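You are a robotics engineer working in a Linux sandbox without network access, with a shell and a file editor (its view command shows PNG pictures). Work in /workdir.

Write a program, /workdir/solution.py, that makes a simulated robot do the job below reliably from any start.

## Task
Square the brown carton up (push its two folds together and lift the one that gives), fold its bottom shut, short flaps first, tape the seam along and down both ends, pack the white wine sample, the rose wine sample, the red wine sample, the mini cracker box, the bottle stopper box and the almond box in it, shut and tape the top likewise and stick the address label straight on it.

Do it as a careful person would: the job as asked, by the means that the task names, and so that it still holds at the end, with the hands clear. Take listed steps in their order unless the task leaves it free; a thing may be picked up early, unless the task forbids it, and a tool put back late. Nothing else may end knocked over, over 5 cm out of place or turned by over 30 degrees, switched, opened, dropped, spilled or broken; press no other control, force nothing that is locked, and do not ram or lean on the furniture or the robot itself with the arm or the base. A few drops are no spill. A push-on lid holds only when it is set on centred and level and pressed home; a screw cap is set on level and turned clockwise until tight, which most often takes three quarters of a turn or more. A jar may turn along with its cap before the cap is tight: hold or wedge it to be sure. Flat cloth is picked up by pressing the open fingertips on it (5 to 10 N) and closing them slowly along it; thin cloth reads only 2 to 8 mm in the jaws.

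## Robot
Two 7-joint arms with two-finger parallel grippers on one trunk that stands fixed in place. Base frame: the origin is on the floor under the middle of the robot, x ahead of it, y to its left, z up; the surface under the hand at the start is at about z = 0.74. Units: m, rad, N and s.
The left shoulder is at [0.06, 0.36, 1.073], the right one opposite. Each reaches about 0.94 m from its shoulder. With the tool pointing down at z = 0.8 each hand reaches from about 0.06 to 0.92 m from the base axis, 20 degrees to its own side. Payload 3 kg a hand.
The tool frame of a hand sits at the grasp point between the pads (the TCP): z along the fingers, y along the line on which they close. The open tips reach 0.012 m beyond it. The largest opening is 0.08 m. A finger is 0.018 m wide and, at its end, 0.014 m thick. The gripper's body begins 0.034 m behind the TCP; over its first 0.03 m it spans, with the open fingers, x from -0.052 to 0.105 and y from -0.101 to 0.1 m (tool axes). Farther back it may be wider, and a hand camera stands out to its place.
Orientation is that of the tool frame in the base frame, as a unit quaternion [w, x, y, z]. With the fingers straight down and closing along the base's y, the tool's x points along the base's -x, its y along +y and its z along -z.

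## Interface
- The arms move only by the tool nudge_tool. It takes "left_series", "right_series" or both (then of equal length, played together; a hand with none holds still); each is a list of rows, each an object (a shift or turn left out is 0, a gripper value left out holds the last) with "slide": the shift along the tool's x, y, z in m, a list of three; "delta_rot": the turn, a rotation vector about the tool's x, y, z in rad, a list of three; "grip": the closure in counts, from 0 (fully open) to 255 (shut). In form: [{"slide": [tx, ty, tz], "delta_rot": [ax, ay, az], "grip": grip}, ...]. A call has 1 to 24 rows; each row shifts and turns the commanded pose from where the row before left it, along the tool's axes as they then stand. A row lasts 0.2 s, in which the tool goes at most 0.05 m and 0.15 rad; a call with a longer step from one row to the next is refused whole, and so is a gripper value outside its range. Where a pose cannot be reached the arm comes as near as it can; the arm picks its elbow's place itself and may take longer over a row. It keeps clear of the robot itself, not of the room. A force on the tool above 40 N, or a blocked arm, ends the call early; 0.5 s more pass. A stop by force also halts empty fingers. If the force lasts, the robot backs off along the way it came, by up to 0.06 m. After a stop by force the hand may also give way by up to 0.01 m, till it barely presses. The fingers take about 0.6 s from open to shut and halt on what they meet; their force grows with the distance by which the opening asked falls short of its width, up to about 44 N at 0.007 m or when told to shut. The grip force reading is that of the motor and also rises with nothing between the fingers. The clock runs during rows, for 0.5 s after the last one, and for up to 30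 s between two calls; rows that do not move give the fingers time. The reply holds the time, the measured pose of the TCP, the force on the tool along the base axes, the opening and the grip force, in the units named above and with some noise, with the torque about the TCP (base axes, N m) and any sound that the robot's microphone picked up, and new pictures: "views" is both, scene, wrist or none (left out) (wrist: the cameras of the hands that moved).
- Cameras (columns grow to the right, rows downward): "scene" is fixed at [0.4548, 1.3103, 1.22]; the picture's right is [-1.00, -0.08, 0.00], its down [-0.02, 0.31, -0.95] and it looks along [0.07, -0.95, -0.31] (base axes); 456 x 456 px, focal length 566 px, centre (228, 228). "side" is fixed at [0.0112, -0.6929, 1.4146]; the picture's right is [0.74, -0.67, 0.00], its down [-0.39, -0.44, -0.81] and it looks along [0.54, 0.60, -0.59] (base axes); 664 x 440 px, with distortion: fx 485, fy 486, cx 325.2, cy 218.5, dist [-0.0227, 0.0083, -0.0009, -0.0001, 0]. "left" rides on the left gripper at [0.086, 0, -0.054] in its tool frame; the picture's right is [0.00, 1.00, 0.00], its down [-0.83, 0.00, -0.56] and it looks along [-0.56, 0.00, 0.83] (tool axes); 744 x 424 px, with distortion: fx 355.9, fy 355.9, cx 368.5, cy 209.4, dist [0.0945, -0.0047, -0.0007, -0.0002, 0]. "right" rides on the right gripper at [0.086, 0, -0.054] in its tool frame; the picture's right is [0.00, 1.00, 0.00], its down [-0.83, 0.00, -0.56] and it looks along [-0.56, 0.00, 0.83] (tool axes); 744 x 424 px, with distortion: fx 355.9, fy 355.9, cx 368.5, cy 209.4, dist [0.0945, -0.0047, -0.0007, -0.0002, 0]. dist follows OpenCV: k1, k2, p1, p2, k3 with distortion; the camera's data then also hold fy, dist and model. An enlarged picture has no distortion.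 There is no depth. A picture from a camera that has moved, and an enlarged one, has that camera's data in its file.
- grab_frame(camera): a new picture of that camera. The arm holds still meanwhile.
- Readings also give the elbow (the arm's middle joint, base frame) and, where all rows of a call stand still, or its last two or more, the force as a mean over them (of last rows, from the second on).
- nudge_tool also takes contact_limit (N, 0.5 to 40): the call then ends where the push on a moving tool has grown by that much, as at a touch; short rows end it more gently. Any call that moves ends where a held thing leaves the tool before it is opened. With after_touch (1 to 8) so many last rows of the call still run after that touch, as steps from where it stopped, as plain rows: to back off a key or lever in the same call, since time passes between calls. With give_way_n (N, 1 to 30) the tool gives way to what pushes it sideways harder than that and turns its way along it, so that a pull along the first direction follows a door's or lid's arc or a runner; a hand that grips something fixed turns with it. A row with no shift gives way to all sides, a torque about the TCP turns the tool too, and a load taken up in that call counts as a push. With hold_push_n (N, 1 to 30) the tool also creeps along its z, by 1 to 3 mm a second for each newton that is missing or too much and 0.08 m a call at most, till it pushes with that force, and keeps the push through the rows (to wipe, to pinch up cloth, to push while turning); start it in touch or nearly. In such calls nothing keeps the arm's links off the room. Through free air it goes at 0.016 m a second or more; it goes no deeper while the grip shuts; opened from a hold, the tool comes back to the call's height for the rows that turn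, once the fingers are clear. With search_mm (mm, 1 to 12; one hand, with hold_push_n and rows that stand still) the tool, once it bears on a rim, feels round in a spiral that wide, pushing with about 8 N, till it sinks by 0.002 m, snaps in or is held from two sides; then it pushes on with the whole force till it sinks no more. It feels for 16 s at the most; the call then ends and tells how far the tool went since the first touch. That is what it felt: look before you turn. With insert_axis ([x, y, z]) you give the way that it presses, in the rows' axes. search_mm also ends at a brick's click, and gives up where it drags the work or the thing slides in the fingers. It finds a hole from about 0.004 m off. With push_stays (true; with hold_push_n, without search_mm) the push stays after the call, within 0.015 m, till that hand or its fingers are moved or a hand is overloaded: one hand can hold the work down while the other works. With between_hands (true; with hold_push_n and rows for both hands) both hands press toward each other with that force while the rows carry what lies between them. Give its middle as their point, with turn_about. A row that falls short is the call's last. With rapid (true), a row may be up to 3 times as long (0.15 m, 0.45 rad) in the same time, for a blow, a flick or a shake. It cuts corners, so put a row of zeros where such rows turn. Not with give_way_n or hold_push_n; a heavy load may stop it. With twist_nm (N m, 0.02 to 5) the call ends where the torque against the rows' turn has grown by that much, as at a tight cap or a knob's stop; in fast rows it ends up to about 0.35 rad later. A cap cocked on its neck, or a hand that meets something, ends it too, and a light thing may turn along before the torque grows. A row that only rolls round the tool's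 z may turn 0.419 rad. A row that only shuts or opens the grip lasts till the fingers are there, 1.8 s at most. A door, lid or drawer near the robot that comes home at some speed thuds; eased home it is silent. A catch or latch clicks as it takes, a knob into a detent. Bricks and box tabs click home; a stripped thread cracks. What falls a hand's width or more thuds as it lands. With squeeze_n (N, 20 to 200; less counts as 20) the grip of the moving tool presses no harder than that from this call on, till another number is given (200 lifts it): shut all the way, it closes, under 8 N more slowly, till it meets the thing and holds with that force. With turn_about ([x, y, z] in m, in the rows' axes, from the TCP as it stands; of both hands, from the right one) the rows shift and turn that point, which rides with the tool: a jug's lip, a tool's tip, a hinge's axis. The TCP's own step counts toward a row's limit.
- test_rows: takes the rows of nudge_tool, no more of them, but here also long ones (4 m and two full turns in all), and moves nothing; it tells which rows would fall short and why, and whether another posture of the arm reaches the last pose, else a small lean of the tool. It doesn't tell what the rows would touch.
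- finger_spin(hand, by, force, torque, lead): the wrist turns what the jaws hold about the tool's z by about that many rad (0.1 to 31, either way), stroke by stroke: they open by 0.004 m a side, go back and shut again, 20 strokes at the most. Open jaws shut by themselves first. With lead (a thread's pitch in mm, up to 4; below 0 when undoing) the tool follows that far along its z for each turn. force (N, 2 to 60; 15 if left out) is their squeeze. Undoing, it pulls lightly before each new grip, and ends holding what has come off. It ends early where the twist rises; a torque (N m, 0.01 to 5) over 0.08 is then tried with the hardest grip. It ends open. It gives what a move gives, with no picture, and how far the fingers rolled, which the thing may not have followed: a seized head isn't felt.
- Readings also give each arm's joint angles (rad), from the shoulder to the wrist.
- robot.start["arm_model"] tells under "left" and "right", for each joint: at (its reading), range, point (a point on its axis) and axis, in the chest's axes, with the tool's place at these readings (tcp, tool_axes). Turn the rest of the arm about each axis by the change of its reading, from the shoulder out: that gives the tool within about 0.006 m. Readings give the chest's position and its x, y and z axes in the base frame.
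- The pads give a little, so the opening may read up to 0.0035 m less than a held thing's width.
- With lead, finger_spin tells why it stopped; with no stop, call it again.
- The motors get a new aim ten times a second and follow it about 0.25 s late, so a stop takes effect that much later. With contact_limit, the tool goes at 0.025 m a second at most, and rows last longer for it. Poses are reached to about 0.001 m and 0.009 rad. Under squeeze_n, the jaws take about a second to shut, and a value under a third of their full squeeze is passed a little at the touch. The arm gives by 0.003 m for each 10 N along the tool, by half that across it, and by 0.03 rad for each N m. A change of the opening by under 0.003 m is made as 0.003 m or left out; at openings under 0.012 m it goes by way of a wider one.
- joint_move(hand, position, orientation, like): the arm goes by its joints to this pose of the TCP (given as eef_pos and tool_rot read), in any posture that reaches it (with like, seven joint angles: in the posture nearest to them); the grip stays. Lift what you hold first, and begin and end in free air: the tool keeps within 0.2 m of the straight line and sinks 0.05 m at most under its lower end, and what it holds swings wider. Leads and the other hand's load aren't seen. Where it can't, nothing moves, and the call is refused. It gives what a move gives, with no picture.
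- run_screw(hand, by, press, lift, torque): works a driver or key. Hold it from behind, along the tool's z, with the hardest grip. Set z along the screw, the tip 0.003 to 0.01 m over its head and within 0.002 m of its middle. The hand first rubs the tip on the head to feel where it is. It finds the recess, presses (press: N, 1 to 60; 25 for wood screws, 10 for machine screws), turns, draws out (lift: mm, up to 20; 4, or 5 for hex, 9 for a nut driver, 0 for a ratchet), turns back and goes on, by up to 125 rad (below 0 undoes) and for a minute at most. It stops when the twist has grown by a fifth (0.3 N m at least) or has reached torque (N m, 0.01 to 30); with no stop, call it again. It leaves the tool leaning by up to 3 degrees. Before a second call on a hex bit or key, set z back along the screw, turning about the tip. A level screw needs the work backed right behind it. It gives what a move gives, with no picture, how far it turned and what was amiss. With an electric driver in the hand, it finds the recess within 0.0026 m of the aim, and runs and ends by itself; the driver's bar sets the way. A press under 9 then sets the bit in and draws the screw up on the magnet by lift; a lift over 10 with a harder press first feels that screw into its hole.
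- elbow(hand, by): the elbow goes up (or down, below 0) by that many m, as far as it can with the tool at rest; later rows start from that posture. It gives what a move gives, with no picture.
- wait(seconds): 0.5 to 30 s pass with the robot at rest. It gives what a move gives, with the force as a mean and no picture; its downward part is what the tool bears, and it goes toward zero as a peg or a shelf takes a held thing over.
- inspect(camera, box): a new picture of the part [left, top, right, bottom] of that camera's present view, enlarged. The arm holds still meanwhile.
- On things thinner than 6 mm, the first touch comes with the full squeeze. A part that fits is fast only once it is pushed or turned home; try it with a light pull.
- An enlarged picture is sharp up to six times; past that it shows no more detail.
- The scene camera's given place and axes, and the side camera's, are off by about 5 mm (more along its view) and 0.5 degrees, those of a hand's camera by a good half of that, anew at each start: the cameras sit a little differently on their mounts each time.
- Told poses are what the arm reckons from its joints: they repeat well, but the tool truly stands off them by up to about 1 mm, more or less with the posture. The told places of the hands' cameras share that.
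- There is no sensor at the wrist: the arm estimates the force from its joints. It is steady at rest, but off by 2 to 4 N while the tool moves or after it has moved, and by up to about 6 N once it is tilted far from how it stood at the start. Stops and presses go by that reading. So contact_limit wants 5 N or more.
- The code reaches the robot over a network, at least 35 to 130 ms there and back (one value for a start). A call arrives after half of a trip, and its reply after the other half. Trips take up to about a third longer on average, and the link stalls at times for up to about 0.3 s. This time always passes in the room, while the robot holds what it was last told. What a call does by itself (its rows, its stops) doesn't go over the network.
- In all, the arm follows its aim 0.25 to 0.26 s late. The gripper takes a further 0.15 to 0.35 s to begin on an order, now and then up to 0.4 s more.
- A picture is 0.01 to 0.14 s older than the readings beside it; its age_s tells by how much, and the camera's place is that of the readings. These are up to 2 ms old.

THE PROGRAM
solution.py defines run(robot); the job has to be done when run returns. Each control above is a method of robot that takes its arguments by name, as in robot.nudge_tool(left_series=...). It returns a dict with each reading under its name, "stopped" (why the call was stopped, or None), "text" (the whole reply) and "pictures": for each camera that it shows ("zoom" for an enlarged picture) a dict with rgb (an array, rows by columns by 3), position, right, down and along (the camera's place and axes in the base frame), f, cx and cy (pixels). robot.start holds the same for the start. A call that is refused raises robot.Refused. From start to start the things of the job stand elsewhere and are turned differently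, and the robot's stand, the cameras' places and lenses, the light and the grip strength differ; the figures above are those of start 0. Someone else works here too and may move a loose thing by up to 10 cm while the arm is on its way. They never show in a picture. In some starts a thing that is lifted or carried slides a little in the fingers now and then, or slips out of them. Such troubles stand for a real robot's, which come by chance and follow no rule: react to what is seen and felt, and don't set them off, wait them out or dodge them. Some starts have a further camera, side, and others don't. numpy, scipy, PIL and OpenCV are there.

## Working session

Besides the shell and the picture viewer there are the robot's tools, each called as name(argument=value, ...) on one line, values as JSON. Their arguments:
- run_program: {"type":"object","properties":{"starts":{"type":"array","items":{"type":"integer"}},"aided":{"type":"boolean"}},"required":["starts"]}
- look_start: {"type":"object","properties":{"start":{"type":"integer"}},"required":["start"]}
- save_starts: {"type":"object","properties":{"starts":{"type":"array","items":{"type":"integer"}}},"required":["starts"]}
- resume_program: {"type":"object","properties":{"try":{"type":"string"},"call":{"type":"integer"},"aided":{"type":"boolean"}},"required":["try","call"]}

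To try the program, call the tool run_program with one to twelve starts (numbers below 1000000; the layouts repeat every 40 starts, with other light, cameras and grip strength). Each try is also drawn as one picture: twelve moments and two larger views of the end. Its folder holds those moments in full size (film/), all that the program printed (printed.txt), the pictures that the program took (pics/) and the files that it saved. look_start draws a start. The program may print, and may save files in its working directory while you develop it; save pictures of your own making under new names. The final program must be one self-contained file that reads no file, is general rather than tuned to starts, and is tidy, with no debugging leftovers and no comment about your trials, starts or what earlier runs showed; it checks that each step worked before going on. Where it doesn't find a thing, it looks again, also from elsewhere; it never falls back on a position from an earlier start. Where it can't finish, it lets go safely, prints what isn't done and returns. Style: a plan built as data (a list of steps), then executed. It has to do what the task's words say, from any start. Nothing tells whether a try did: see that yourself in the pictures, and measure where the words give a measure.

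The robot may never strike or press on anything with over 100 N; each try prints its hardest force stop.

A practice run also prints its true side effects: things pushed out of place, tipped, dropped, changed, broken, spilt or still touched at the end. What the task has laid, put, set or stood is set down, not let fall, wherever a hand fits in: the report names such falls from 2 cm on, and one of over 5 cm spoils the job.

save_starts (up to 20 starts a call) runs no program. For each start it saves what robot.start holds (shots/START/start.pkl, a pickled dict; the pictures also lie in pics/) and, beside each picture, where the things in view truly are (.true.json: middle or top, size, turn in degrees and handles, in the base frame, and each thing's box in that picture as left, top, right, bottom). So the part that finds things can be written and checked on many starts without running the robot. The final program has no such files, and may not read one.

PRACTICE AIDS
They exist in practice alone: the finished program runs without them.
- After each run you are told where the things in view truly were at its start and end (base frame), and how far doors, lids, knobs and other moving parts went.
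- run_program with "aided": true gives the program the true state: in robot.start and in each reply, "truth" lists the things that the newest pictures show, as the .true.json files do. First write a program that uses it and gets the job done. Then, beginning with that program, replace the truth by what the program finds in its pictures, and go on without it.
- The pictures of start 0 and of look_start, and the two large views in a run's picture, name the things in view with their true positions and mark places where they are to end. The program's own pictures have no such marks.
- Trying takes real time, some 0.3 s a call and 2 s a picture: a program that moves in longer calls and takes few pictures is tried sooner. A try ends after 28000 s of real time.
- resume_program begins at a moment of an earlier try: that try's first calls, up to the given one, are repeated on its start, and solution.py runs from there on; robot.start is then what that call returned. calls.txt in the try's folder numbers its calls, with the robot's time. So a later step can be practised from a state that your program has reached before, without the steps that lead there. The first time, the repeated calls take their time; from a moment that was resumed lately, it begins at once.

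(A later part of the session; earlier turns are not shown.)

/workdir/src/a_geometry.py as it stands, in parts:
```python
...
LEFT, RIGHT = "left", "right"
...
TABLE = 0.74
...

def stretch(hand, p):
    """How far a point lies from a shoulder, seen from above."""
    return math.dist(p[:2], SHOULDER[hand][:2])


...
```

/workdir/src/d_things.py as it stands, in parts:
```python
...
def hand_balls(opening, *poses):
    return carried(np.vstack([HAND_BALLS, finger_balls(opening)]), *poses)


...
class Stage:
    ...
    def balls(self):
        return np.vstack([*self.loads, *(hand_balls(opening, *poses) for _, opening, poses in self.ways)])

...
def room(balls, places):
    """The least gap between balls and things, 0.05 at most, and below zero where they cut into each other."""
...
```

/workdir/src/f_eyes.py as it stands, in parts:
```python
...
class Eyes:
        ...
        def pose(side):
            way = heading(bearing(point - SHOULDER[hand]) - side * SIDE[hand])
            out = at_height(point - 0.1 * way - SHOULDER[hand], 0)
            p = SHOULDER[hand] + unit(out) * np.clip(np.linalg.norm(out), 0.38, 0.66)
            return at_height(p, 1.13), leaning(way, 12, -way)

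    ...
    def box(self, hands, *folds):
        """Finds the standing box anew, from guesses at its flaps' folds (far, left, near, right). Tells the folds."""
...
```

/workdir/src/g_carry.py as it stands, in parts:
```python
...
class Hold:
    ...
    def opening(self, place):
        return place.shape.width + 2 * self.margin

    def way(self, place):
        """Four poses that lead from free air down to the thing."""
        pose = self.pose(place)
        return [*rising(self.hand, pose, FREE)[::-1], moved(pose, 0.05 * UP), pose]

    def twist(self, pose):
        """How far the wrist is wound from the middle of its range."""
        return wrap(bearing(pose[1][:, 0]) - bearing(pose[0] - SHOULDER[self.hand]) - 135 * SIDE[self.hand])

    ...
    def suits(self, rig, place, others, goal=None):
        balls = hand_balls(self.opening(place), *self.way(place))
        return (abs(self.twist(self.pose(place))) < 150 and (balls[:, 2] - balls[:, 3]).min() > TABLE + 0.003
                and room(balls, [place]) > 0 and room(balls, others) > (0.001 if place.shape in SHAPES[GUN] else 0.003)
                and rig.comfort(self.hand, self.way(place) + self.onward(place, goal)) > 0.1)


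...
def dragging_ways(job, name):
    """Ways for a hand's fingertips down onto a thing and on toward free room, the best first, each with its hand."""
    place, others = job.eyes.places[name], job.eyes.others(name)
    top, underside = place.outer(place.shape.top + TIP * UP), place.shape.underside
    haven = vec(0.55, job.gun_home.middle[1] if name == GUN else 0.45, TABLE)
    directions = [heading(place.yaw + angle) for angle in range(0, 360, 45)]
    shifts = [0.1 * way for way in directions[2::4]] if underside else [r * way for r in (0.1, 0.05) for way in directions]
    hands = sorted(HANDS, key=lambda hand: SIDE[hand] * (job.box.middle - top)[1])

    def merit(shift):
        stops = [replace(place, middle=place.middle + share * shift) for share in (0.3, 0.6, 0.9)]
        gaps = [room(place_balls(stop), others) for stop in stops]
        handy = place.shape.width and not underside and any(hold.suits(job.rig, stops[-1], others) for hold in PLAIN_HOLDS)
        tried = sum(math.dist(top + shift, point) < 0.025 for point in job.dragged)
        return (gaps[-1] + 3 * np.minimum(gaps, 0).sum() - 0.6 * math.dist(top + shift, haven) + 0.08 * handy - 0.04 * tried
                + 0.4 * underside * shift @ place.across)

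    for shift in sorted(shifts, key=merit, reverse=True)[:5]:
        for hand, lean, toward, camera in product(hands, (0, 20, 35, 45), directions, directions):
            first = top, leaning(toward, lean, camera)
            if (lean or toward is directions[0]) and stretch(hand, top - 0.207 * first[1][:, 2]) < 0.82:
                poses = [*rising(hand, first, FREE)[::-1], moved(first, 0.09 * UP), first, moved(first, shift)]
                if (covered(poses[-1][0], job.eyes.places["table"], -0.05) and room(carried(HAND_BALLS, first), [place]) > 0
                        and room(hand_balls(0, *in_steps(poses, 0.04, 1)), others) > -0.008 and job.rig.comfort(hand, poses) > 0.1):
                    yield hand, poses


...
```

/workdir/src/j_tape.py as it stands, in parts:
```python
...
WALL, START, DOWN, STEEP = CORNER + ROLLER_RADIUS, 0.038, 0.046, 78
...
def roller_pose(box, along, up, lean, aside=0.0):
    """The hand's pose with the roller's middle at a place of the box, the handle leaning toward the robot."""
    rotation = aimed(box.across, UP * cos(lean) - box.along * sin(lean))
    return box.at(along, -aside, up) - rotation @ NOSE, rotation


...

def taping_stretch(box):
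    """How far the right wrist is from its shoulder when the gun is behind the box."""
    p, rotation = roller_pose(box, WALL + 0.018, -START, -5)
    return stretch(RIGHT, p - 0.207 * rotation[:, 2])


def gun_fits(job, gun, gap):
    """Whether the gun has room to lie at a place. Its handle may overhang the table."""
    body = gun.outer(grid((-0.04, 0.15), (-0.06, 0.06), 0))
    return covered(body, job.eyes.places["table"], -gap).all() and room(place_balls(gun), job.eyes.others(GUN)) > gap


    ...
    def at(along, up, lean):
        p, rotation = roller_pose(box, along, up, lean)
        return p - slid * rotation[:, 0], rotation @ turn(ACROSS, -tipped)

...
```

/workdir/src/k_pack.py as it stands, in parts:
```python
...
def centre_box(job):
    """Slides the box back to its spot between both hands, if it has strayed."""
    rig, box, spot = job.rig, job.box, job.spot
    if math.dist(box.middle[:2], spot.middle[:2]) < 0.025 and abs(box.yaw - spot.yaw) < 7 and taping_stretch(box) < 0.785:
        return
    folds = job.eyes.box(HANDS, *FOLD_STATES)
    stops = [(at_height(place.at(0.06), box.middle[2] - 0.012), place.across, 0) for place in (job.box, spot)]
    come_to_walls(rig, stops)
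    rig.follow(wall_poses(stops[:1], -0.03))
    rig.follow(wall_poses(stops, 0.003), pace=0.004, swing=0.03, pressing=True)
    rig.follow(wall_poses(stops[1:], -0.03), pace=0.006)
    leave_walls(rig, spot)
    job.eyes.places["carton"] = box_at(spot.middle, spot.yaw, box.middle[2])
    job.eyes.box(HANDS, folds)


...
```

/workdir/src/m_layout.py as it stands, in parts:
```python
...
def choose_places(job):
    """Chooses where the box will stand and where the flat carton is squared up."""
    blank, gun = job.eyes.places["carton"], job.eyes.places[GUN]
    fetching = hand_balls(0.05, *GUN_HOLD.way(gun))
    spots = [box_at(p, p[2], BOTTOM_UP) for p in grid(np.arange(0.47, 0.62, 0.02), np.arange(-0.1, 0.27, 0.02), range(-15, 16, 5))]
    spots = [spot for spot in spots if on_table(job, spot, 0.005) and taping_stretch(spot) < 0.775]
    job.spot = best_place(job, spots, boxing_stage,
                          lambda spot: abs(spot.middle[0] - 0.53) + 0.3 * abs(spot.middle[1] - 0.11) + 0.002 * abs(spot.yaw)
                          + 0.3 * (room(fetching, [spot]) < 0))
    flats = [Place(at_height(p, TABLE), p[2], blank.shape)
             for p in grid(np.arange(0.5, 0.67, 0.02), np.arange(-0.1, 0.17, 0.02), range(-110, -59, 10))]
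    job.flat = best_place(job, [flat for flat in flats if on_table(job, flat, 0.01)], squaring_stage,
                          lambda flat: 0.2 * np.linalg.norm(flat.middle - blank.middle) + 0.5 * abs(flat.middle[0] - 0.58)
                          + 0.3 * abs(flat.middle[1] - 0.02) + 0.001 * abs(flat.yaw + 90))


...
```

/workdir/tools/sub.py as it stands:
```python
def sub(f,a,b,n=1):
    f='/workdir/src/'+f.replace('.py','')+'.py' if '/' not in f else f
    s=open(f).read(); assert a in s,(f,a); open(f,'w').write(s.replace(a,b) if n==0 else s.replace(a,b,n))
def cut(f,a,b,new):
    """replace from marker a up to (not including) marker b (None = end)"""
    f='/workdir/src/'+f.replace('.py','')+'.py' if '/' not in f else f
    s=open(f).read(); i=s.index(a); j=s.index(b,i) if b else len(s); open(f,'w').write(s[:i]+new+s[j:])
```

```bash
cd /workdir && python3 - <<'E'
exec(open('tools/sub.py').read())
cut('j_tape','def taping_stretch(box):','def gun_fits','''def taping_slack(box):
    """How far the right arm is from its full stretch behind the box, and the gun's butt from the left arm before it."""
    return min(0.785 - stretch(RIGHT, wrist(roller_pose(box, WALL + 0.018, -START, -5))), stretch(LEFT, box.at(-0.42)) - 0.135)


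''')
sub('m_layout','taping_stretch(spot) < 0.775','taping_slack(spot) > 0.012')
sub('k_pack','taping_stretch(box) < 0.785','taping_slack(box) > 0')
sub('a_geometry','def stretch(hand, p):','''def wrist(pose):
    return pose[0] - 0.207 * pose[1][:, 2]


def stretch(hand, p):''')
sub('g_carry','stretch(hand, top - 0.207 * first[1][:, 2]) < 0.82','0.335 < stretch(hand, wrist(first)) < 0.82')
sub('g_carry','''        balls = hand_balls(self.opening(place), *self.way(place))
        return (abs(self.twist(self.pose(place))) < 150 and (balls[:, 2] - balls[:, 3]).min() > TABLE + 0.003
                and room(balls, [place]) > 0 and room''','''        pose, balls = self.pose(place), hand_balls(self.opening(place), *self.way(place))
        return (abs(self.twist(pose)) < 150 and stretch(self.hand, wrist(pose)) > 0.335
                and (balls[:, 2] - balls[:, 3]).min() > TABLE + 0.003 and room(balls, [place]) > 0
                and room''')
E
grep -n -E "0\.207|\bwrist\b" src/[a-y]*.py | cut -c1-140; cat tools/all.sh; time sh tools/all.sh tools/p3.py 2>&1 | cut -c1-150
```

```text
src/a_geometry.py:86:    """The tool pointing down, its wrist leaning toward a level direction."""
src/a_geometry.py:114:def wrist(pose):
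src/a_geometry.py:115:    return pose[0] - 0.207 * pose[1][:, 2]
src/b_arm.py:54:        """The middles of balls that fill the forearm from the elbow on, the wrist's housing and the hand."""
src/b_arm.py:56:        elbow, wrist = points[:, 3], points[:, 5]
src/b_arm.py:57:        forearm = [elbow + (wrist - elbow) * share for share in np.linspace(0, 1, 6)]
src/b_arm.py:59:        return np.stack(forearm + [wrist + 0.085 * axes[:, 5]] + hand, 1)
src/g_carry.py:34:        """How far the wrist is wound from the middle of its range."""
src/g_carry.py:38:        """The poses that take the thing on to a goal, if there is one, turning the way round that the wrist can."""
src/g_carry.py:55:        return (abs(self.twist(pose)) < 150 and stretch(self.hand, wrist(pose)) > 0.335
src/g_carry.py:187:            if (lean or toward is directions[0]) and 0.335 < stretch(hand, wrist(first)) < 0.82:
src/j_tape.py:39:    return min(0.785 - stretch(RIGHT, wrist(roller_pose(box, WALL + 0.018, -START, -5))), stretch(LEFT, box.at(-0.42)) - 0.
src/j_tape.py:196:    rig.call("elbow", hand=RIGHT, by=1.29 - rig.reading["right_elbow"][2])  # under a lower elbow the wrist flips
export OMP_NUM_THREADS=1 OPENBLAS_NUM_THREADS=1; python3 $1 "range(15)" > /tmp/o1 2>&1 & python3 $1 "range(15,30)" > /tmp/o2 2>&1; wait; cat /tmp/o1 /tmp/o2
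0 9s 0.53 0.18 0 0.60 0.08 -70 whi^8 ros^8 d1 | G^25^25 | G^25^25 lab 0 c0.45
1 28s 0.53 0.18 0 0.58 -0.02 -100 whi^7 ros^8 red^8 min^8 d1 | G^25^25 | G^25^25 lab 0 c0.45
2 12s 0.55 0.16 -5 0.56 0.04 -100 bot/-30/0^8 alm/0/-15^8 d1 | G^25^25 | G^25^25 lab 0 c0.45
3 9s 0.53 0.20 0 0.56 0.10 -80 tapR^9 d1 | G^25^25m | G^25^25 lab 0 c0.45
4 14s 0.55 0.16 0 0.60 -0.02 -80 whi^8 red^9 alm^7 d1 | G^25^25 | G^25^25 lab 20 c0.35
5 12s 0.57 0.16 0 0.58 0.10 -80 red/-15/-15^8 d1 | G^25^25 | G^25^25 lab 0 c0.45
6 20s 0.55 0.16 0 0.56 0.04 -90 whi^9 ros/15/0^8 min^8 d1 | G^25^25 | G^25^25 lab 0 c0.45
7 19s 0.55 0.16 0 0.58 -0.04 -100 whi^8 ros/15/-15^8 red^8 bot^7 d1 | G^25^25 | G^25^25 lab 0 c0.45
8 11s 0.53 0.16 0 0.50 0.12 -80 whi/0/15^9 ros/15/0^8 min^8 d1 | G^25^25 | G^25^25 lab 0 c0.45
9 12s 0.53 0.18 0 0.50 0.12 -80 whi^9 ros/-15/15^9 d2 | G^25^25 | G^25^25 lab 0 c0.26
10 12s 0.55 0.16 0 0.62 0.10 -70 d1 | G^25^25 | G^25^25 lab 0 c0.45
11 16s 0.53 0.16 0 0.58 0.02 -100 whi^8 ros^7 bot^8 d1 | G^25^25 | G^25^25 lab 0 c0.45
12 30s 0.53 0.16 0 0.58 -0.02 -90 whi^7 ros^8 min^7 bot^7 alm^8 d3 | G^25^25 | G^25^25 lab 20 c0.30
13 22s 0.57 0.14 0 0.58 0.02 -90 ros^7 bot/0/-15^8 alm^8 d1 | G^25^25 | G^25^25 lab 0 c0.45
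14 7s 0.57 0.18 -5 0.58 0.04 -80 tapR^14 d2 | G^25^25m | G^25^25m lab 0 c0.45
15 12s 0.57 0.16 0 0.58 0.10 -80 whi^8 min^8 d1 | G^25^25 | G^25^25 lab 20 c0.45
16 21s 0.53 0.18 0 0.58 0.04 -70 whi^8 min/0/15^8 bot^8 d1 | G^25^25 | G^25^25 lab 0 c0.45
17 9s 0.55 0.16 0 0.58 0.06 -90 whi^8 min^8 d1 | G^25^25 | G^25^25 lab 0 c0.45
18 13s 0.57 0.14 0 0.58 -0.02 -90 whi^7 red^8 alm^7 d1 | G^25^25 | G^25^25 lab 0 c0.45
19 12s 0.53 0.18 0 0.58 0.12 -70 whi^8 ros^9 d1 | G^25^25 | G^25^25 lab 0 c0.45
20 18s 0.59 0.12 -5 0.58 -0.06 -90 red/-15/0^7 min^8 bot^7 d1 | G^25^25 | G^25^25 lab 0 c0.45
21 12s 0.61 0.16 -10 0.62 0.02 -90 whi^8 ros^8 red^9 tapR^9 d1 | G^25^25m | G^25^25 lab 0 c0.45
22 11s 0.53 0.18 0 0.50 0.14 -80 whi^9 ros^8 alm^8 d1 | G^25^25 | G^25^25 lab 0 c0.45
23 16s 0.53 0.16 0 0.50 0.06 -90 whi^8 red^8 d1 | G^25^25 | G^25^25 lab 0 c0.45
24 6s 0.51 0.22 5 0.58 0.12 -70 tapR^9 d1 | G^25^25m | G^25^25 lab 0 c0.45
25 19s 0.59 0.12 -5 0.60 0.00 -90 whi^7 redR^7 red^8 ros^9 bot^7 d1 | G^25^25 | G^25^25 lab 0 c0.45
26 8s 0.57 0.16 0 0.60 0.04 -80 red/0/-15^8 bot^8 d1 | G^25^25 | G^25^25 lab 35 c0.33
27 27s 0.59 0.12 -10 0.58 0.02 -100 ros^8 red/-45/-27^8 min^8 alm^8 d1 | G^25^25 | G^25^25 lab 0 c0.45
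28 23s 0.53 0.18 0 0.62 0.00 -90 ros^8 min^7 bot^7 d2 | G^25^25 | G^25^25 lab 0 c0.45
29 9s 0.55 0.20 0 0.60 0.02 -80 whi^8 tapR^14 d2 | G^25^25m | G^25^25 lab 0 c0.45
real	3m53.077s
user	7m25.806s
sys	0m0.178s
```

```bash
cd /workdir && ls && wc -l src/*.py && ls runs | tail -20
```

```text
data
dev
pics
runs
shots
solution.py
src
start0
tools
view
   125 src/a_geometry.py
    85 src/b_arm.py
   156 src/c_rig.py
   249 src/d_things.py
   189 src/e_views.py
   301 src/f_eyes.py
   211 src/g_carry.py
   183 src/h_square.py
   105 src/i_flaps.py
   225 src/j_tape.py
   145 src/k_pack.py
   113 src/l_label.py
   125 src/m_layout.py
   113 src/x_plan.py
    10 src/y_run.py
   116 src/z_dev.py
  2451 total
079_start9
080_start3
081_start3
082_start1
082_start10
082_start11
082_start13
082_start14
082_start2
082_start43
082_start5
082_start6
082_start8
083_start43
084_start43
085_start43
086_start43
087_start43
088_start43
089_start43
```

```bash
cd /workdir && cat src/x_plan.py src/y_run.py src/z_dev.py && cat tools/build.py
```

```text
# ---------------------------------------------------------------- the plan

class Job:
    """The robot and what is known of the work so far."""

    def __init__(self, robot):
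        self.rig = Rig(robot)
        self.eyes = Eyes(self.rig)
        self.flat = self.spot = self.tube = self.gun_home = self.held = self.pinch = None
        self.squeezed = self.on_end = self.rolled = False
        self.creased, self.dragged = set(), []

    @property
    def box(self):
        return self.eyes.places["carton"]

    def crowding(self, balls):
        """What it costs to take up some room: little for an item in the way, more for the gun, most for what must stay."""
        weights = {"leaflet": 3, "label": 3, GUN: 0.3, "table": 0, "carton": 0}
        return sum(weight * (gap < 0.008) * (1 + 10 * (0.008 - gap)) for name, place in self.eyes.places.items()
                   if (weight := weights.get(name, 0.015)) for gap in [room(balls, [place])])


def look_round(job):
    missing = job.eyes.learn(job.eyes.survey())
    for name, place in job.eyes.places.items(): compare(name, place, 0.003)  # dev
    for name in missing:
        job.eyes.locate(name)
    job.gun_home = job.eyes.places[GUN]


def put_back(job):
    """Sets down what a hand holds where it was taken; if the arm sticks on the way, it goes round by its joints."""
    rig, (name, hold) = job.rig, job.held
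    try:
        if rig.aim[hold.hand][1][2, 0] > 0.5:
            carry(job, ready_pose(job.spot))
        put_at(job, job.eyes.places[name])
    except Trouble:
        if rig.holds(hold.hand):
            rig.rise(hold.hand, FREE)
            rig.swing(hold.hand, *hold.way(job.eyes.places[name]))
        raise


def clear_hands(job):
    """Takes the hands off the work and rests them. What they hold is put back, what they lost is looked for."""
    rig, (name, hold) = job.rig, job.held or (None, None)
    empty = [hand for hand in HANDS if not (hold and hand == hold.hand and rig.holds(hand))]
    lost = hold and hold.hand in empty
    if lost:
        job.eyes.places[name] = replace(job.eyes.places[name], middle=at_height(rig.pose(hold.hand)[0], TABLE))
    with suppress(Trouble):
        rig.follow({hand: [moved(rig.pose(hand), -0.03 * rig.pose(hand)[1][:, 2])] for hand in empty}, pace=0.01)
    for hand in sorted(empty, key=lambda hand: -rig.pose(hand)[0][2]):
        with suppress(Trouble):
            rig.rise(hand, FREE)
        rig.swing(hand, REST[hand])
    if lost:
        with suppress(Unseen):
            job.eyes.locate(name)
        job.held = None
    elif hold:
        put_back(job)
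        rig.rest(*HANDS)


@dataclass(frozen=True)
class Step:
    """A step of the plan. Each looks at the state of the work first and checks its result, so it can be tried again."""
    name: str
    action: object
    arguments: tuple = ()
    attempts: int = 4
    needed: bool = True


PLAN = [
    Step("look round", look_round),
    Step("make room", make_room, attempts=7),
    Step("square the carton up", square_up),
    Step("stand the carton bottom up", stand_up),
    Step("fold the bottom shut", fold_flaps),
    Step("tape the bottom", tape_seam, (box_work,), attempts=10),
    Step("lay the tape gun aside", put_gun_away, (box_work,), attempts=6),
    Step("turn the box over", turn_over, attempts=2),
    *(Step(f"pack the {item.name}", pack, (item,)) for item in ITEMS),
    Step("fold the top shut", fold_flaps),
    Step("tape the top", tape_seam, (label_work,), attempts=10),
    Step("put the tape gun back", put_gun_away, (label_work,), needed=False),
    Step("stick the label on", stick_label),
    Step("press the label down", press_label, attempts=2),
    Step("take the hands clear", clear_hands),
]


def carry_out(job, step):
    """Tells whether a step worked within its attempts."""
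    mishaps = Trouble, job.rig.robot.Refused
    for _ in range(step.attempts):
        try:
            if job.held:
                clear_hands(job)
            step.action(job, *step.arguments)
            return True
        except mishaps as mishap:
            print(f"{step.name}: {mishap}")
            trouble(job)  # dev
            with suppress(*mishaps):
                clear_hands(job)
    return False


def run(robot):
    job, undone = Job(robot), list(PLAN)
    for step in PLAN:
        if carry_out(job, step):
            undone.remove(step)
        elif step.needed:
            break
    print("Not done: " + "; ".join(step.name for step in undone) if undone else "The parcel is packed, taped and labelled.")

import sys, pickle, base64, traceback, time
np.set_printoptions(precision=4, suppress=True, linewidth=200)
_LOG = open('log.txt', 'w'); TRUTH = {}; ROBOT = None
def log(*a): print(*a, file=_LOG, flush=True)
def note(r):
    tr = r.get('truth'); new = {}
    if tr:
        for t in (tr['things'] if isinstance(tr, dict) else tr): new[t['name']] = t
    TRUTH.update(new); return new
def peek(cam, show=True):
    new = note(ROBOT.grab_frame(camera=cam)); c = new.get('brown carton', {})
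    if show: log('   PEEK', cam, c.get('centre'), c.get('yaw'), c.get('tilt'), ' '.join('%s=%.0f' % (''.join(w[0] for w in n.split()[2:]), t['now']) for n, t in sorted(new.items()) if 'now' in t and abs(t['now']) > 0.6 and 'left wall' not in n and 'back wall' not in n))
def zoom(cam, P, half):
    c = CAMS[cam] if cam in CAMS else ROBOT.grab_frame(camera=cam)['pictures'][cam]
    if cam in ('scene', 'side'): CAMS[cam] = c
    d = np.asarray(P) - c['position']; z = d @ c['along']
    u = c['cx'] + c['f'] * (d @ c['right']) / z; v = c['cy'] + c['f'] * (d @ c['down']) / z; h = half * c['f'] / z
    H, W = c['rgb'].shape[:2]
    note(ROBOT.inspect(camera=cam, box=[int(max(0, u - h * W / H)), int(max(0, v - h)), int(min(W, u + h * W / H)), int(min(H, v + h))]))
CAMS = {}
_call = Rig.call
def _logged(self, control, **a):
    aim = dict(self.aim); s = _call(self, control, **a); r = self.reading
    heard = [x for x in r['text'].split('\n') if 'heard' in x]
    for h in HANDS:
        if h + '_series' in a or a.get('hand') == h or np.linalg.norm(self.force(h)) > 7:
            p, R = self.pose(h); e = apart((p, R), aim[h])[1]; F = self.force(h); jm = control == 'joint_move' and a['hand'] == h
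            loud = jm or s or heard or np.linalg.norm(F) > 7 or e > 0.025 or np.linalg.norm(p - aim[h][0]) > 0.004
            log('%s%.1f' % (' ' if loud else '.', r['clock']), h[0], np.round(p, 3), *(('jm', np.round(self.joints(h), 2)) if jm else ('e', np.round((p - aim[h][0]) * 1000).astype(int), '%.2f' % e, 'F', np.round(F).astype(int), 'w%.3f' % self.width(h), np.round(self.joints(h), 2) if e > 0.05 else '')), (s or '')[:70].replace('stopped in ', ''), *[x[:60] for x in heard])
    return s
Rig.call = _logged
_N = [0]; STEP = ['']
def keep(eyes, hand, r):
    new = note(r); pic = dict(r['pictures'][hand]); pic['rgb'] = cv2.imencode('.png', pic['rgb'])[1]; _N[0] += 1
    pickle.dump(dict(hand=hand, tag=STEP[0], pic=pic, truth=dict(TRUTH), cams=_pack(eyes.cameras), places=_pack(eyes.places), reading={k: v for k, v in eyes.rig.reading.items() if k.startswith(('left', 'right', 'clock'))}), open('view%03d_%s_%s.pkl' % (_N[0], STEP[0], hand[0]), 'wb'))
def compare(name, place, least=0):
    try:
        per = 180; extra = ''
        if name == 'box':
            end = 'bottom' if place.middle[2] > 0.88 else 'top'
            P = [vec(*TRUTH['brown carton %s %s flap' % (s, end)]['pivot']) for s in ('front', 'back')]
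            t = Place((P[0] + P[1]) / 2, bearing(TRUTH['brown carton front %s flap' % end]['axis']))
            extra = ' '.join('%s%.0f' % (s[0], TRUTH['brown carton %s %s flap' % (s, end)]['now']) for s in ('left', 'right', 'front', 'back')) + ' w%.0f z%.3f' % (TRUTH['brown carton right wall']['now'], t.middle[2])
        else:
            q = TRUTH[{'carton': 'brown carton', 'tube': 'brown carton', GUN: 'red tape gun', 'label': 'address label', 'leaflet': 'carton leaflet'}.get(name, name)]
            t = Place(vec(*q['centre']), q['yaw']); extra = ('tilt %d' % q['tilt'] if q['tilt'] else '') + (' shape%d' % SHAPES[name].index(place.shape) if place.shape in SHAPES.get(name, [0])[1:] else '')
            if name == 'carton': t.middle = t.at(0.085); per = 360
            if name == 'tube': a = TRUTH['brown carton right wall']['now']; t.middle = t.at(0.17 * cos(a)); extra = 'angle %.0f' % a
            if name == 'leaflet': t.middle = t.at(0, -0.092)
            if name in ('label', 'leaflet'): t.yaw += 90
        d = (place.middle - t.middle)[:2]
        if np.linalg.norm(d) >= least: log('    CMP', name, np.round(place.middle[:2], 3), '%.0f' % place.yaw, 'err', np.round(d * 1000).astype(int), '%.1f' % wrap(place.yaw - t.yaw, per), extra)
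    except KeyError: pass
def packed(item):
    box = JOB.box; out = []
    for i in ITEMS[:ITEMS.index(item) + 1]:
        if t := TRUTH.get(i.name): c = box.inner(vec(*t['centre'])); out.append('%s %d,%d,%d y%d t%d' % (i.name[:3], c[0] * 1000, c[1] * 1000, t['centre'][2] * 1000 - 740, wrap(t['yaw'] - box.yaw - 90, 180), t['tilt']))
    log('    IN', ' | '.join(out))
def true_seat(p, R):
    t = TRUTH.get('red tape gun')
    return np.round((R.T @ (vec(*t['centre']) - p) - IN_HAND @ (vec(0, 0, .029) - GRIP)) * 1000) if t else ''
def tape_pictures(box):
    if ZOOMS:
        zoom('scene', box.at(0, 0, -0.02), 0.17)
def label_report(box):
    if t := TRUTH.get('address label'): log('    LABEL', np.round(box.inner(vec(*t['centre'])) * 1000), 'yaw %.1f tilt %s' % (wrap(t['yaw'] + 90 - box.yaw, 180), t['tilt']))
_suppress = suppress
class suppress(_suppress):
    def __exit__(self, t, e, tb):
        if e: log('SUPPRESSED', str(e)[:90], ' '.join(f.name for f in traceback.extract_tb(tb)))
        return super().__exit__(t, e, tb)
ZOOMS = True; _T = [0]
def trouble(job):
    log('TROUBLE %s @%s' % (str(sys.exc_info()[1])[:110], ' '.join(f.name + ':%d' % f.lineno for f in traceback.extract_tb(sys.exc_info()[2])[1:])))
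    _T[0] += 1; _save(job, 't%d' % _T[0])
    if _T[0] > 11: raise KeyboardInterrupt
def _pack(o):
    if isinstance(o, Place): return {'__place': (o.middle, o.yaw, next(((n, i) for n, L in SHAPES.items() for i, s in enumerate(L) if s is o.shape), o.shape and 'box'))}
    if isinstance(o, Camera): return {'__cam': (o.error, o.table)}
    if isinstance(o, tuple) and len(o) == 2 and isinstance(o[1], Hold): return {'__held': (o[0], vars(o[1]))}
    if isinstance(o, dict): return {k: _pack(v) for k, v in o.items()}
    return o
def _unpack(o):
    if not isinstance(o, dict): return o
    if '__cam' in o: return Camera(*o['__cam'])
    if '__held' in o: h = Hold(**o['__held'][1]); return o['__held'][0], GUN_HOLD if h == GUN_HOLD else h
    if '__seat' in o: return None
    if '__place' in o:
        m, y, s = o['__place']; return box_at(m, y, m[2]) if s == 'box' else Place(m, y, s and SHAPES[s[0]][s[1]])
    return {k: _unpack(v) for k, v in o.items()}
def _save(job, name):
    pickle.dump({'job': _pack({k: v for k, v in vars(job).items() if k not in ('rig', 'eyes')}), 'eyes': _pack({k: v for k, v in vars(job.eyes).items() if k != 'rig'}), 'aim': job.rig.aim, 'truth': TRUTH, 'clock': ROBOT.wait(seconds=0.5)['clock']}, open('state_%s.pkl' % name, 'wb'))
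NAMES = 'look room square stand fold tape gun flip pack0 pack1 pack2 pack3 pack4 pack5 fold2 tape2 gun2 label press clear'.split()
def run(robot):
    global ROBOT, JOB
    ROBOT = robot; note(robot.start); JOB = job = Job(robot); first = 0; assert len(NAMES) == len(PLAN)
    CAMS.update({k: v for k, v in robot.start.get('pictures', {}).items() if k in ('scene', 'side')})
    if STATE:
        st = pickle.loads(base64.b64decode(STATE)); first = NAMES.index(FIRST)
        vars(job).update(_unpack(st['job'])); vars(job.eyes).update(_unpack(st['eyes'])); job.rig.aim = {h: st['aim'][h] if apart(st['aim'][h], job.rig.pose(h))[0] < 0.012 else job.rig.pose(h) for h in HANDS}; TRUTH.update(st['truth'])
        job.gun_home = job.gun_home or job.eyes.places.get(GUN)
        with suppress(Exception): CAMS['side'] = ROBOT.grab_frame(camera='side')['pictures']['side']
    try:
        if EXP:
            job.rig.aim = {h: job.rig.pose(h) for h in HANDS}
            if not exp(job): return
        if STATE and AFTER_TROUBLE: clear_hands(job)
        for name, step in list(zip(NAMES, PLAN))[first:]:
            _save(job, name); STEP[0] = name
            if name == LAST: break
            log('==', name, '%.0f' % job.rig.reading['clock'], time.strftime('%H:%M'))
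            if not carry_out(job, step) and step.needed: log('GAVE UP'); break
        else: _save(job, 'end'); log('DONE')
    except KeyboardInterrupt: log('TOO MANY')
    except Exception: log('CRASH', traceback.format_exc()[-700:])
"""build.py [RUN[_startN] STATE [FIRST]] [-l LAST] [-x exp.py]: dev solution.py; prints try and call for resume"""
import sys,glob,base64,pickle,re
a=sys.argv[1:]; last=None
if '-l' in a: i=a.index('-l'); last=a[i+1]; del a[i:i+2]
exp=''
if '-x' in a: i=a.index('-x'); exp=open(a[i+1]).read(); del a[i:i+2]
src=''.join(open(f).read() for f in sorted(glob.glob('/workdir/src/[a-z]_*.py')) if not f.endswith('y_run.py'))
state=first=None
if a:
    r,_,s=a[0].partition('_')
    d=glob.glob('/workdir/runs/%03d_start%s'%(int(r),s or '*'))[0]; raw=open(glob.glob(f'{d}/**/state_{a[1]}.pkl',recursive=True)[0],'rb').read()
    state=base64.b64encode(raw).decode(); first=a[2] if len(a)>2 else a[1]; clock=pickle.loads(raw)['clock']
    c=[l.split() for l in open(d+'/calls.txt') if re.match(r'\d+ ',l)]
    c=min((x for x in c if x[3]=='wait'),key=lambda x:abs(float(x[1])-clock)); print('try',d.split('/')[-1],'call',c[0],'(dt %.2f)'%(float(c[1])-clock))
open('/workdir/solution.py','w').write(src+exp+f'AFTER_TROUBLE={bool(a and re.match(r"t[0-9]",a[1]))}\nEXP={bool(exp)}\nSTATE={state!r}\nFIRST={first!r}\nLAST={last!r}\n')
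compile(open('/workdir/solution.py').read(),'s','exec')
```

```bash
cd /workdir && cat src/h_square.py
```

```text
# ---------------------------------------------------------------- squaring the carton up
# The flat carton's length points at the fold that gives; its bottom flaps are then on the right.

def drag_way(blank, goal, cost):
    """Places through which the flat carton goes to a goal, turning where the cost of the room it takes is least."""
    yaws = np.append(blank.yaw, span(blank.yaw, blank.yaw + wrap(goal.yaw - blank.yaw), 8))

    def way(via):
        first, last = ([a + (b - a) * share for share in span(0, 1, 0.03 / (0.001 + np.linalg.norm(b - a)))]
                       for a, b in ((blank.middle, via), (via, goal.middle)))
        stops = [(p, yaws[0]) for p in first] + [(via, yaw) for yaw in yaws[1:]] + [(p, yaws[-1]) for p in last]
        return [Place(*stop, blank.shape) for stop in stops]

    def trouble(via):
        detour = np.linalg.norm(via - blank.middle) + np.linalg.norm(via - goal.middle)
        return cost(np.vstack(list(map(place_balls, way(via))))) + 0.1 * detour

    vias = (blank.middle + goal.middle) / 2 + grid(np.linspace(-0.09, 0.09, 7), np.linspace(-0.06, 0.06, 5), 0)
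    return way(min(vias, key=trouble))


def dragging_points(way):
    """For each hand, its fingertip's points on the flat carton along as much of a way as the arms can follow."""
    def followed(along, across, first):
        points = []
        for place in way:
            angle = first + place.yaw - way[0].yaw
            pair = [place.at(along, across) + 0.115 * SIDE[hand] * heading(angle) for hand in HANDS]
            if abs(angle - 90) > 30 or max(map(stretch, HANDS, pair)) > 0.77 or (np.abs(place.inner(pair)) > (0.16, 0.125, 1)).any():
                break
            points.append(pair)
        return points

    choices = sorted(grid(np.linspace(-0.12, 0.12, 13), np.linspace(-0.1, 0.1, 11), range(62, 119, 7)),
                     key=lambda choice: math.hypot(*choice[:2]) + 0.0003 * abs(choice[2] - 90))
    points = max((followed(*choice) for choice in choices), key=len)
    if len(points) < 2:
        raise Trouble("the carton is out of reach")
    return dict(zip(HANDS, zip(*points)))


def drag_carton(job):
    """Slides and turns the flat carton, under a fingertip of each hand, to where the hands have room at its folds."""
    rig = job.rig

    def poses(part, height):
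        return {hand: [(p + height * UP, leaning(SIDE[hand] * ACROSS, 5, SIDE[hand] * ACROSS)) for p in points[hand][part]]
                for hand in HANDS}

    for _ in range(6):
        blank = job.eyes.locate("carton", *job.eyes.watch(Place(job.box.middle, 0), *HANDS))
        if np.linalg.norm(blank.middle - job.flat.middle) < 0.008 and abs(wrap(blank.yaw - job.flat.yaw)) < 3:
            return blank
        points = dragging_points([blank] + drag_way(blank, job.flat, job.crowding))
        rig.grip({LEFT: 0, RIGHT: 0})
        rig.follow(poses(slice(1), 0.2))
        rig.follow(poses(slice(1), 0.036), pace=0.02)
        rig.follow(poses(slice(1), 0.018), pace=0.002, pressing=True)
        rig.follow(poses(slice(1, None), 0.018), pace=0.008, pressing=True)
        rig.follow(poses(slice(-1, None), 0.26))
    raise Trouble("the carton does not slide")


def stop_pose(blank, angle=0):
    """The left hand that stops one fold, leaning back as the wall beside it rises to an angle."""
    share = np.interp(angle, [60, 104], [0, 1])
    return blank.at(-0.22, 0, 0.014 + 0.024 * share), leaning(-blank.along, 8 + 12 * share, -blank.along)


def push_pose(blank):
    """The right hand, ready to push at the fold that gives."""
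    return blank.at(0.223, 0, 0.014), leaning(-blank.along, 5, blank.along)


def corner_pose(hinge, x, angle, press):
    """The lifting hand on the rising corner, when the wall under it stands at an angle on its hinge."""
    rotation = leaning(-x, np.interp(angle, [32, 70, 95], [5, 40, 45]), x)
    corner = hinge + (0.17 - press) * (x * cos(angle) + UP * sin(angle)) + 0.002 * UP
    return corner + rotation @ vec(0.0095, 0, np.interp(angle, [32, 60], [-0.004, 0.002])), rotation


def foot_slide(angle):
    """How far the carton's foot has slid away from the stop when its walls stand at an angle."""
    return np.interp(angle, [55, 70, 90, 104, 134], [0, 0.017, 0.032, 0.045, 0.091])


def raising_pose(hinge, x, angle):
    return corner_pose(hinge + foot_slide(angle) * x, x, angle, np.interp(angle, [105, 125], [0.004, 0.002]))


def tipping_way(tube):
    """The right hand's way to the upper bottom flap of the lying carton (three poses), and on till it hangs."""
    x, y = tube.along, tube.across
    p, rotation = tube.at(0, -0.115), aimed(y, x)
    tipped = [(p + UP * np.interp(a, [0, 20, 50, 90], [0.06, 0.14, 0.2, 0.16]) + y * 0.1 * a / 90, turn(-x, a) @ rotation)
              for a in (0, 10, 20, 35, 50, 70, 90)]
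    return [(p - 0.06 * y + 0.12 * UP, turn(-x, 40) @ rotation), (p - 0.05 * y, rotation), (p, rotation)] + tipped


def squaring_stage(blank):
    push = push_pose(blank)
    raising = [raising_pose(blank.at(0.015), blank.along, angle) for angle in (32, 70, 104, 120, 134)]
    return Stage([(RIGHT, 0.048, [moved(push, 0.1 * UP), push, *raising]),
                  (RIGHT, 0.048, tipping_way(Place(blank.at(0.02, 0, 0.17), blank.yaw))), (LEFT, 0.048, [stop_pose(blank)])],
                 [place_balls(blank)])


def come_to_folds(rig, blank, stop, push):
    rig.grip({LEFT: 0.048, RIGHT: 0.048})
    rig.swing(RIGHT, (at_height(push[0], 1.035), push[1]), push, *squaring_stage(blank).ways[0][2][2:])
    rig.swing(LEFT, moved(stop, 0.28 * UP), stop)
    rig.follow({LEFT: [moved(stop, 0.03 * UP)], RIGHT: [moved(push, 0.03 * UP)]})
    rig.follow({LEFT: [stop], RIGHT: [push]}, pace=0.004)


def squeeze_folds(rig, blank):
    """Pushes the folds together and lifts the one that gives to 32 degrees. Tells where the wall under it is hinged."""
    x = blank.along
    if not rig.shift(RIGHT, -0.045 * x, pace=0.002, touch=8):
        raise Trouble("the folds were not met")
    rig.shift(RIGHT, -0.008 * x + 0.006 * UP, pace=0.002, pressing=True)
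    for _ in range(3):
        rig.shift(RIGHT, -0.003 * x, pace=0.002, pressing=True)
    fold = rig.pose(RIGHT)[0], push_pose(blank)[1]
    rig.move(RIGHT, *(moved(fold, 0.17 * (x * (cos(a) - cos(5)) + UP * (sin(a) - sin(5))) - x * 0.008 * (1 - a / 34))
                      for a in span(5, 32, 3.3)), pressing=True)
    return at_height(rig.pose(LEFT)[0], TABLE + 0.003) + 0.25 * x


def raise_fold(rig, blank, hinge, angle):
    """Takes the walls from an angle well past upright, holds them there and lets them spring back to square."""
    x, angles = blank.along, span(angle, 104, 3)
    rig.follow({RIGHT: [raising_pose(hinge, x, a) for a in angles], LEFT: [stop_pose(blank, a) for a in angles]}, pressing=True)
    rig.shift(LEFT, -0.01 * x + 0.02 * UP, -0.1 * x + 0.15 * UP, -0.05 * x + 0.1 * UP)
    rig.move(RIGHT, *(raising_pose(hinge, x, a) for a in span(104, 134, 3)), pressing=True)
    rig.wait(3)
    rig.move(RIGHT, *(corner_pose(hinge + 0.089 * x, x, a, np.interp(a, [100, 130], [-0.003, 0])) for a in span(134, 78, 3)),
             pressing=True)
    rig.shift(RIGHT, 0.05 * x + 0.05 * UP, 0.08 * UP)


def square_up(job):
    rig, eyes = job.rig, job.eyes
    tube, angle = eyes.tube(job.box) if job.squeezed else (None, 0)
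    if angle < 7:
        blank = drag_carton(job)
        come_to_folds(rig, blank, stop_pose(blank), push_pose(blank))
        job.squeezed = True
        raise_fold(rig, blank, squeeze_folds(rig, blank), 32)
    elif angle < 72:
        hinge = at_height(tube.at(0.12 - 0.17 * cos(angle) - foot_slide(angle)), TABLE + 0.003)
        blank = Place(at_height(hinge - 0.035 * tube.along, TABLE), tube.yaw, job.box.shape)
        corner = raising_pose(hinge, tube.along, angle)
        come_to_folds(rig, blank, stop_pose(blank, angle), moved(corner, 0.025 * tube.along))
        rig.move(RIGHT, corner, pace=0.003, pressing=True)
        raise_fold(rig, blank, hinge - 0.005 * tube.along, angle)
    job.tube, angle = eyes.tube(job.box)
    if angle < 72:
        raise Trouble("the carton does not stay open")


def stand_up(job):
    rig, spot = job.rig, job.spot
    tube, job.tube = job.tube or job.eyes.tube(job.box)[0], None
    over, before, grasp, *tipping = tipping_way(tube)
    down = spot.at(-0.01, -WIDTH / 2, 0.065), aimed(-UP, -spot.along)
    rig.grip({LEFT: OPEN, RIGHT: 0.048})
    rig.rest(LEFT)
    rig.swing(RIGHT, over, before, grasp, *tipping, down)
    rig.move(RIGHT, before)
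    rig.move(RIGHT, grasp, pace=0.02)
    rig.grip({RIGHT: 0}, squeeze=200)
    try:
        if rig.width(RIGHT) < 0.0012:
            raise Trouble("the flap was not caught")
        rig.move(RIGHT, *tipping, moved(down, 0.075 * UP), moved(down, 0.015 * UP), gently=True, pace=0.03, swing=0.1)
        rig.move(RIGHT, moved(down, -0.008 * UP), pace=0.002, touch=6)
    finally:
        rig.grip({RIGHT: 0.03})
    job.eyes.places["carton"] = spot
    rig.shift(RIGHT, 0.1 * UP)
```

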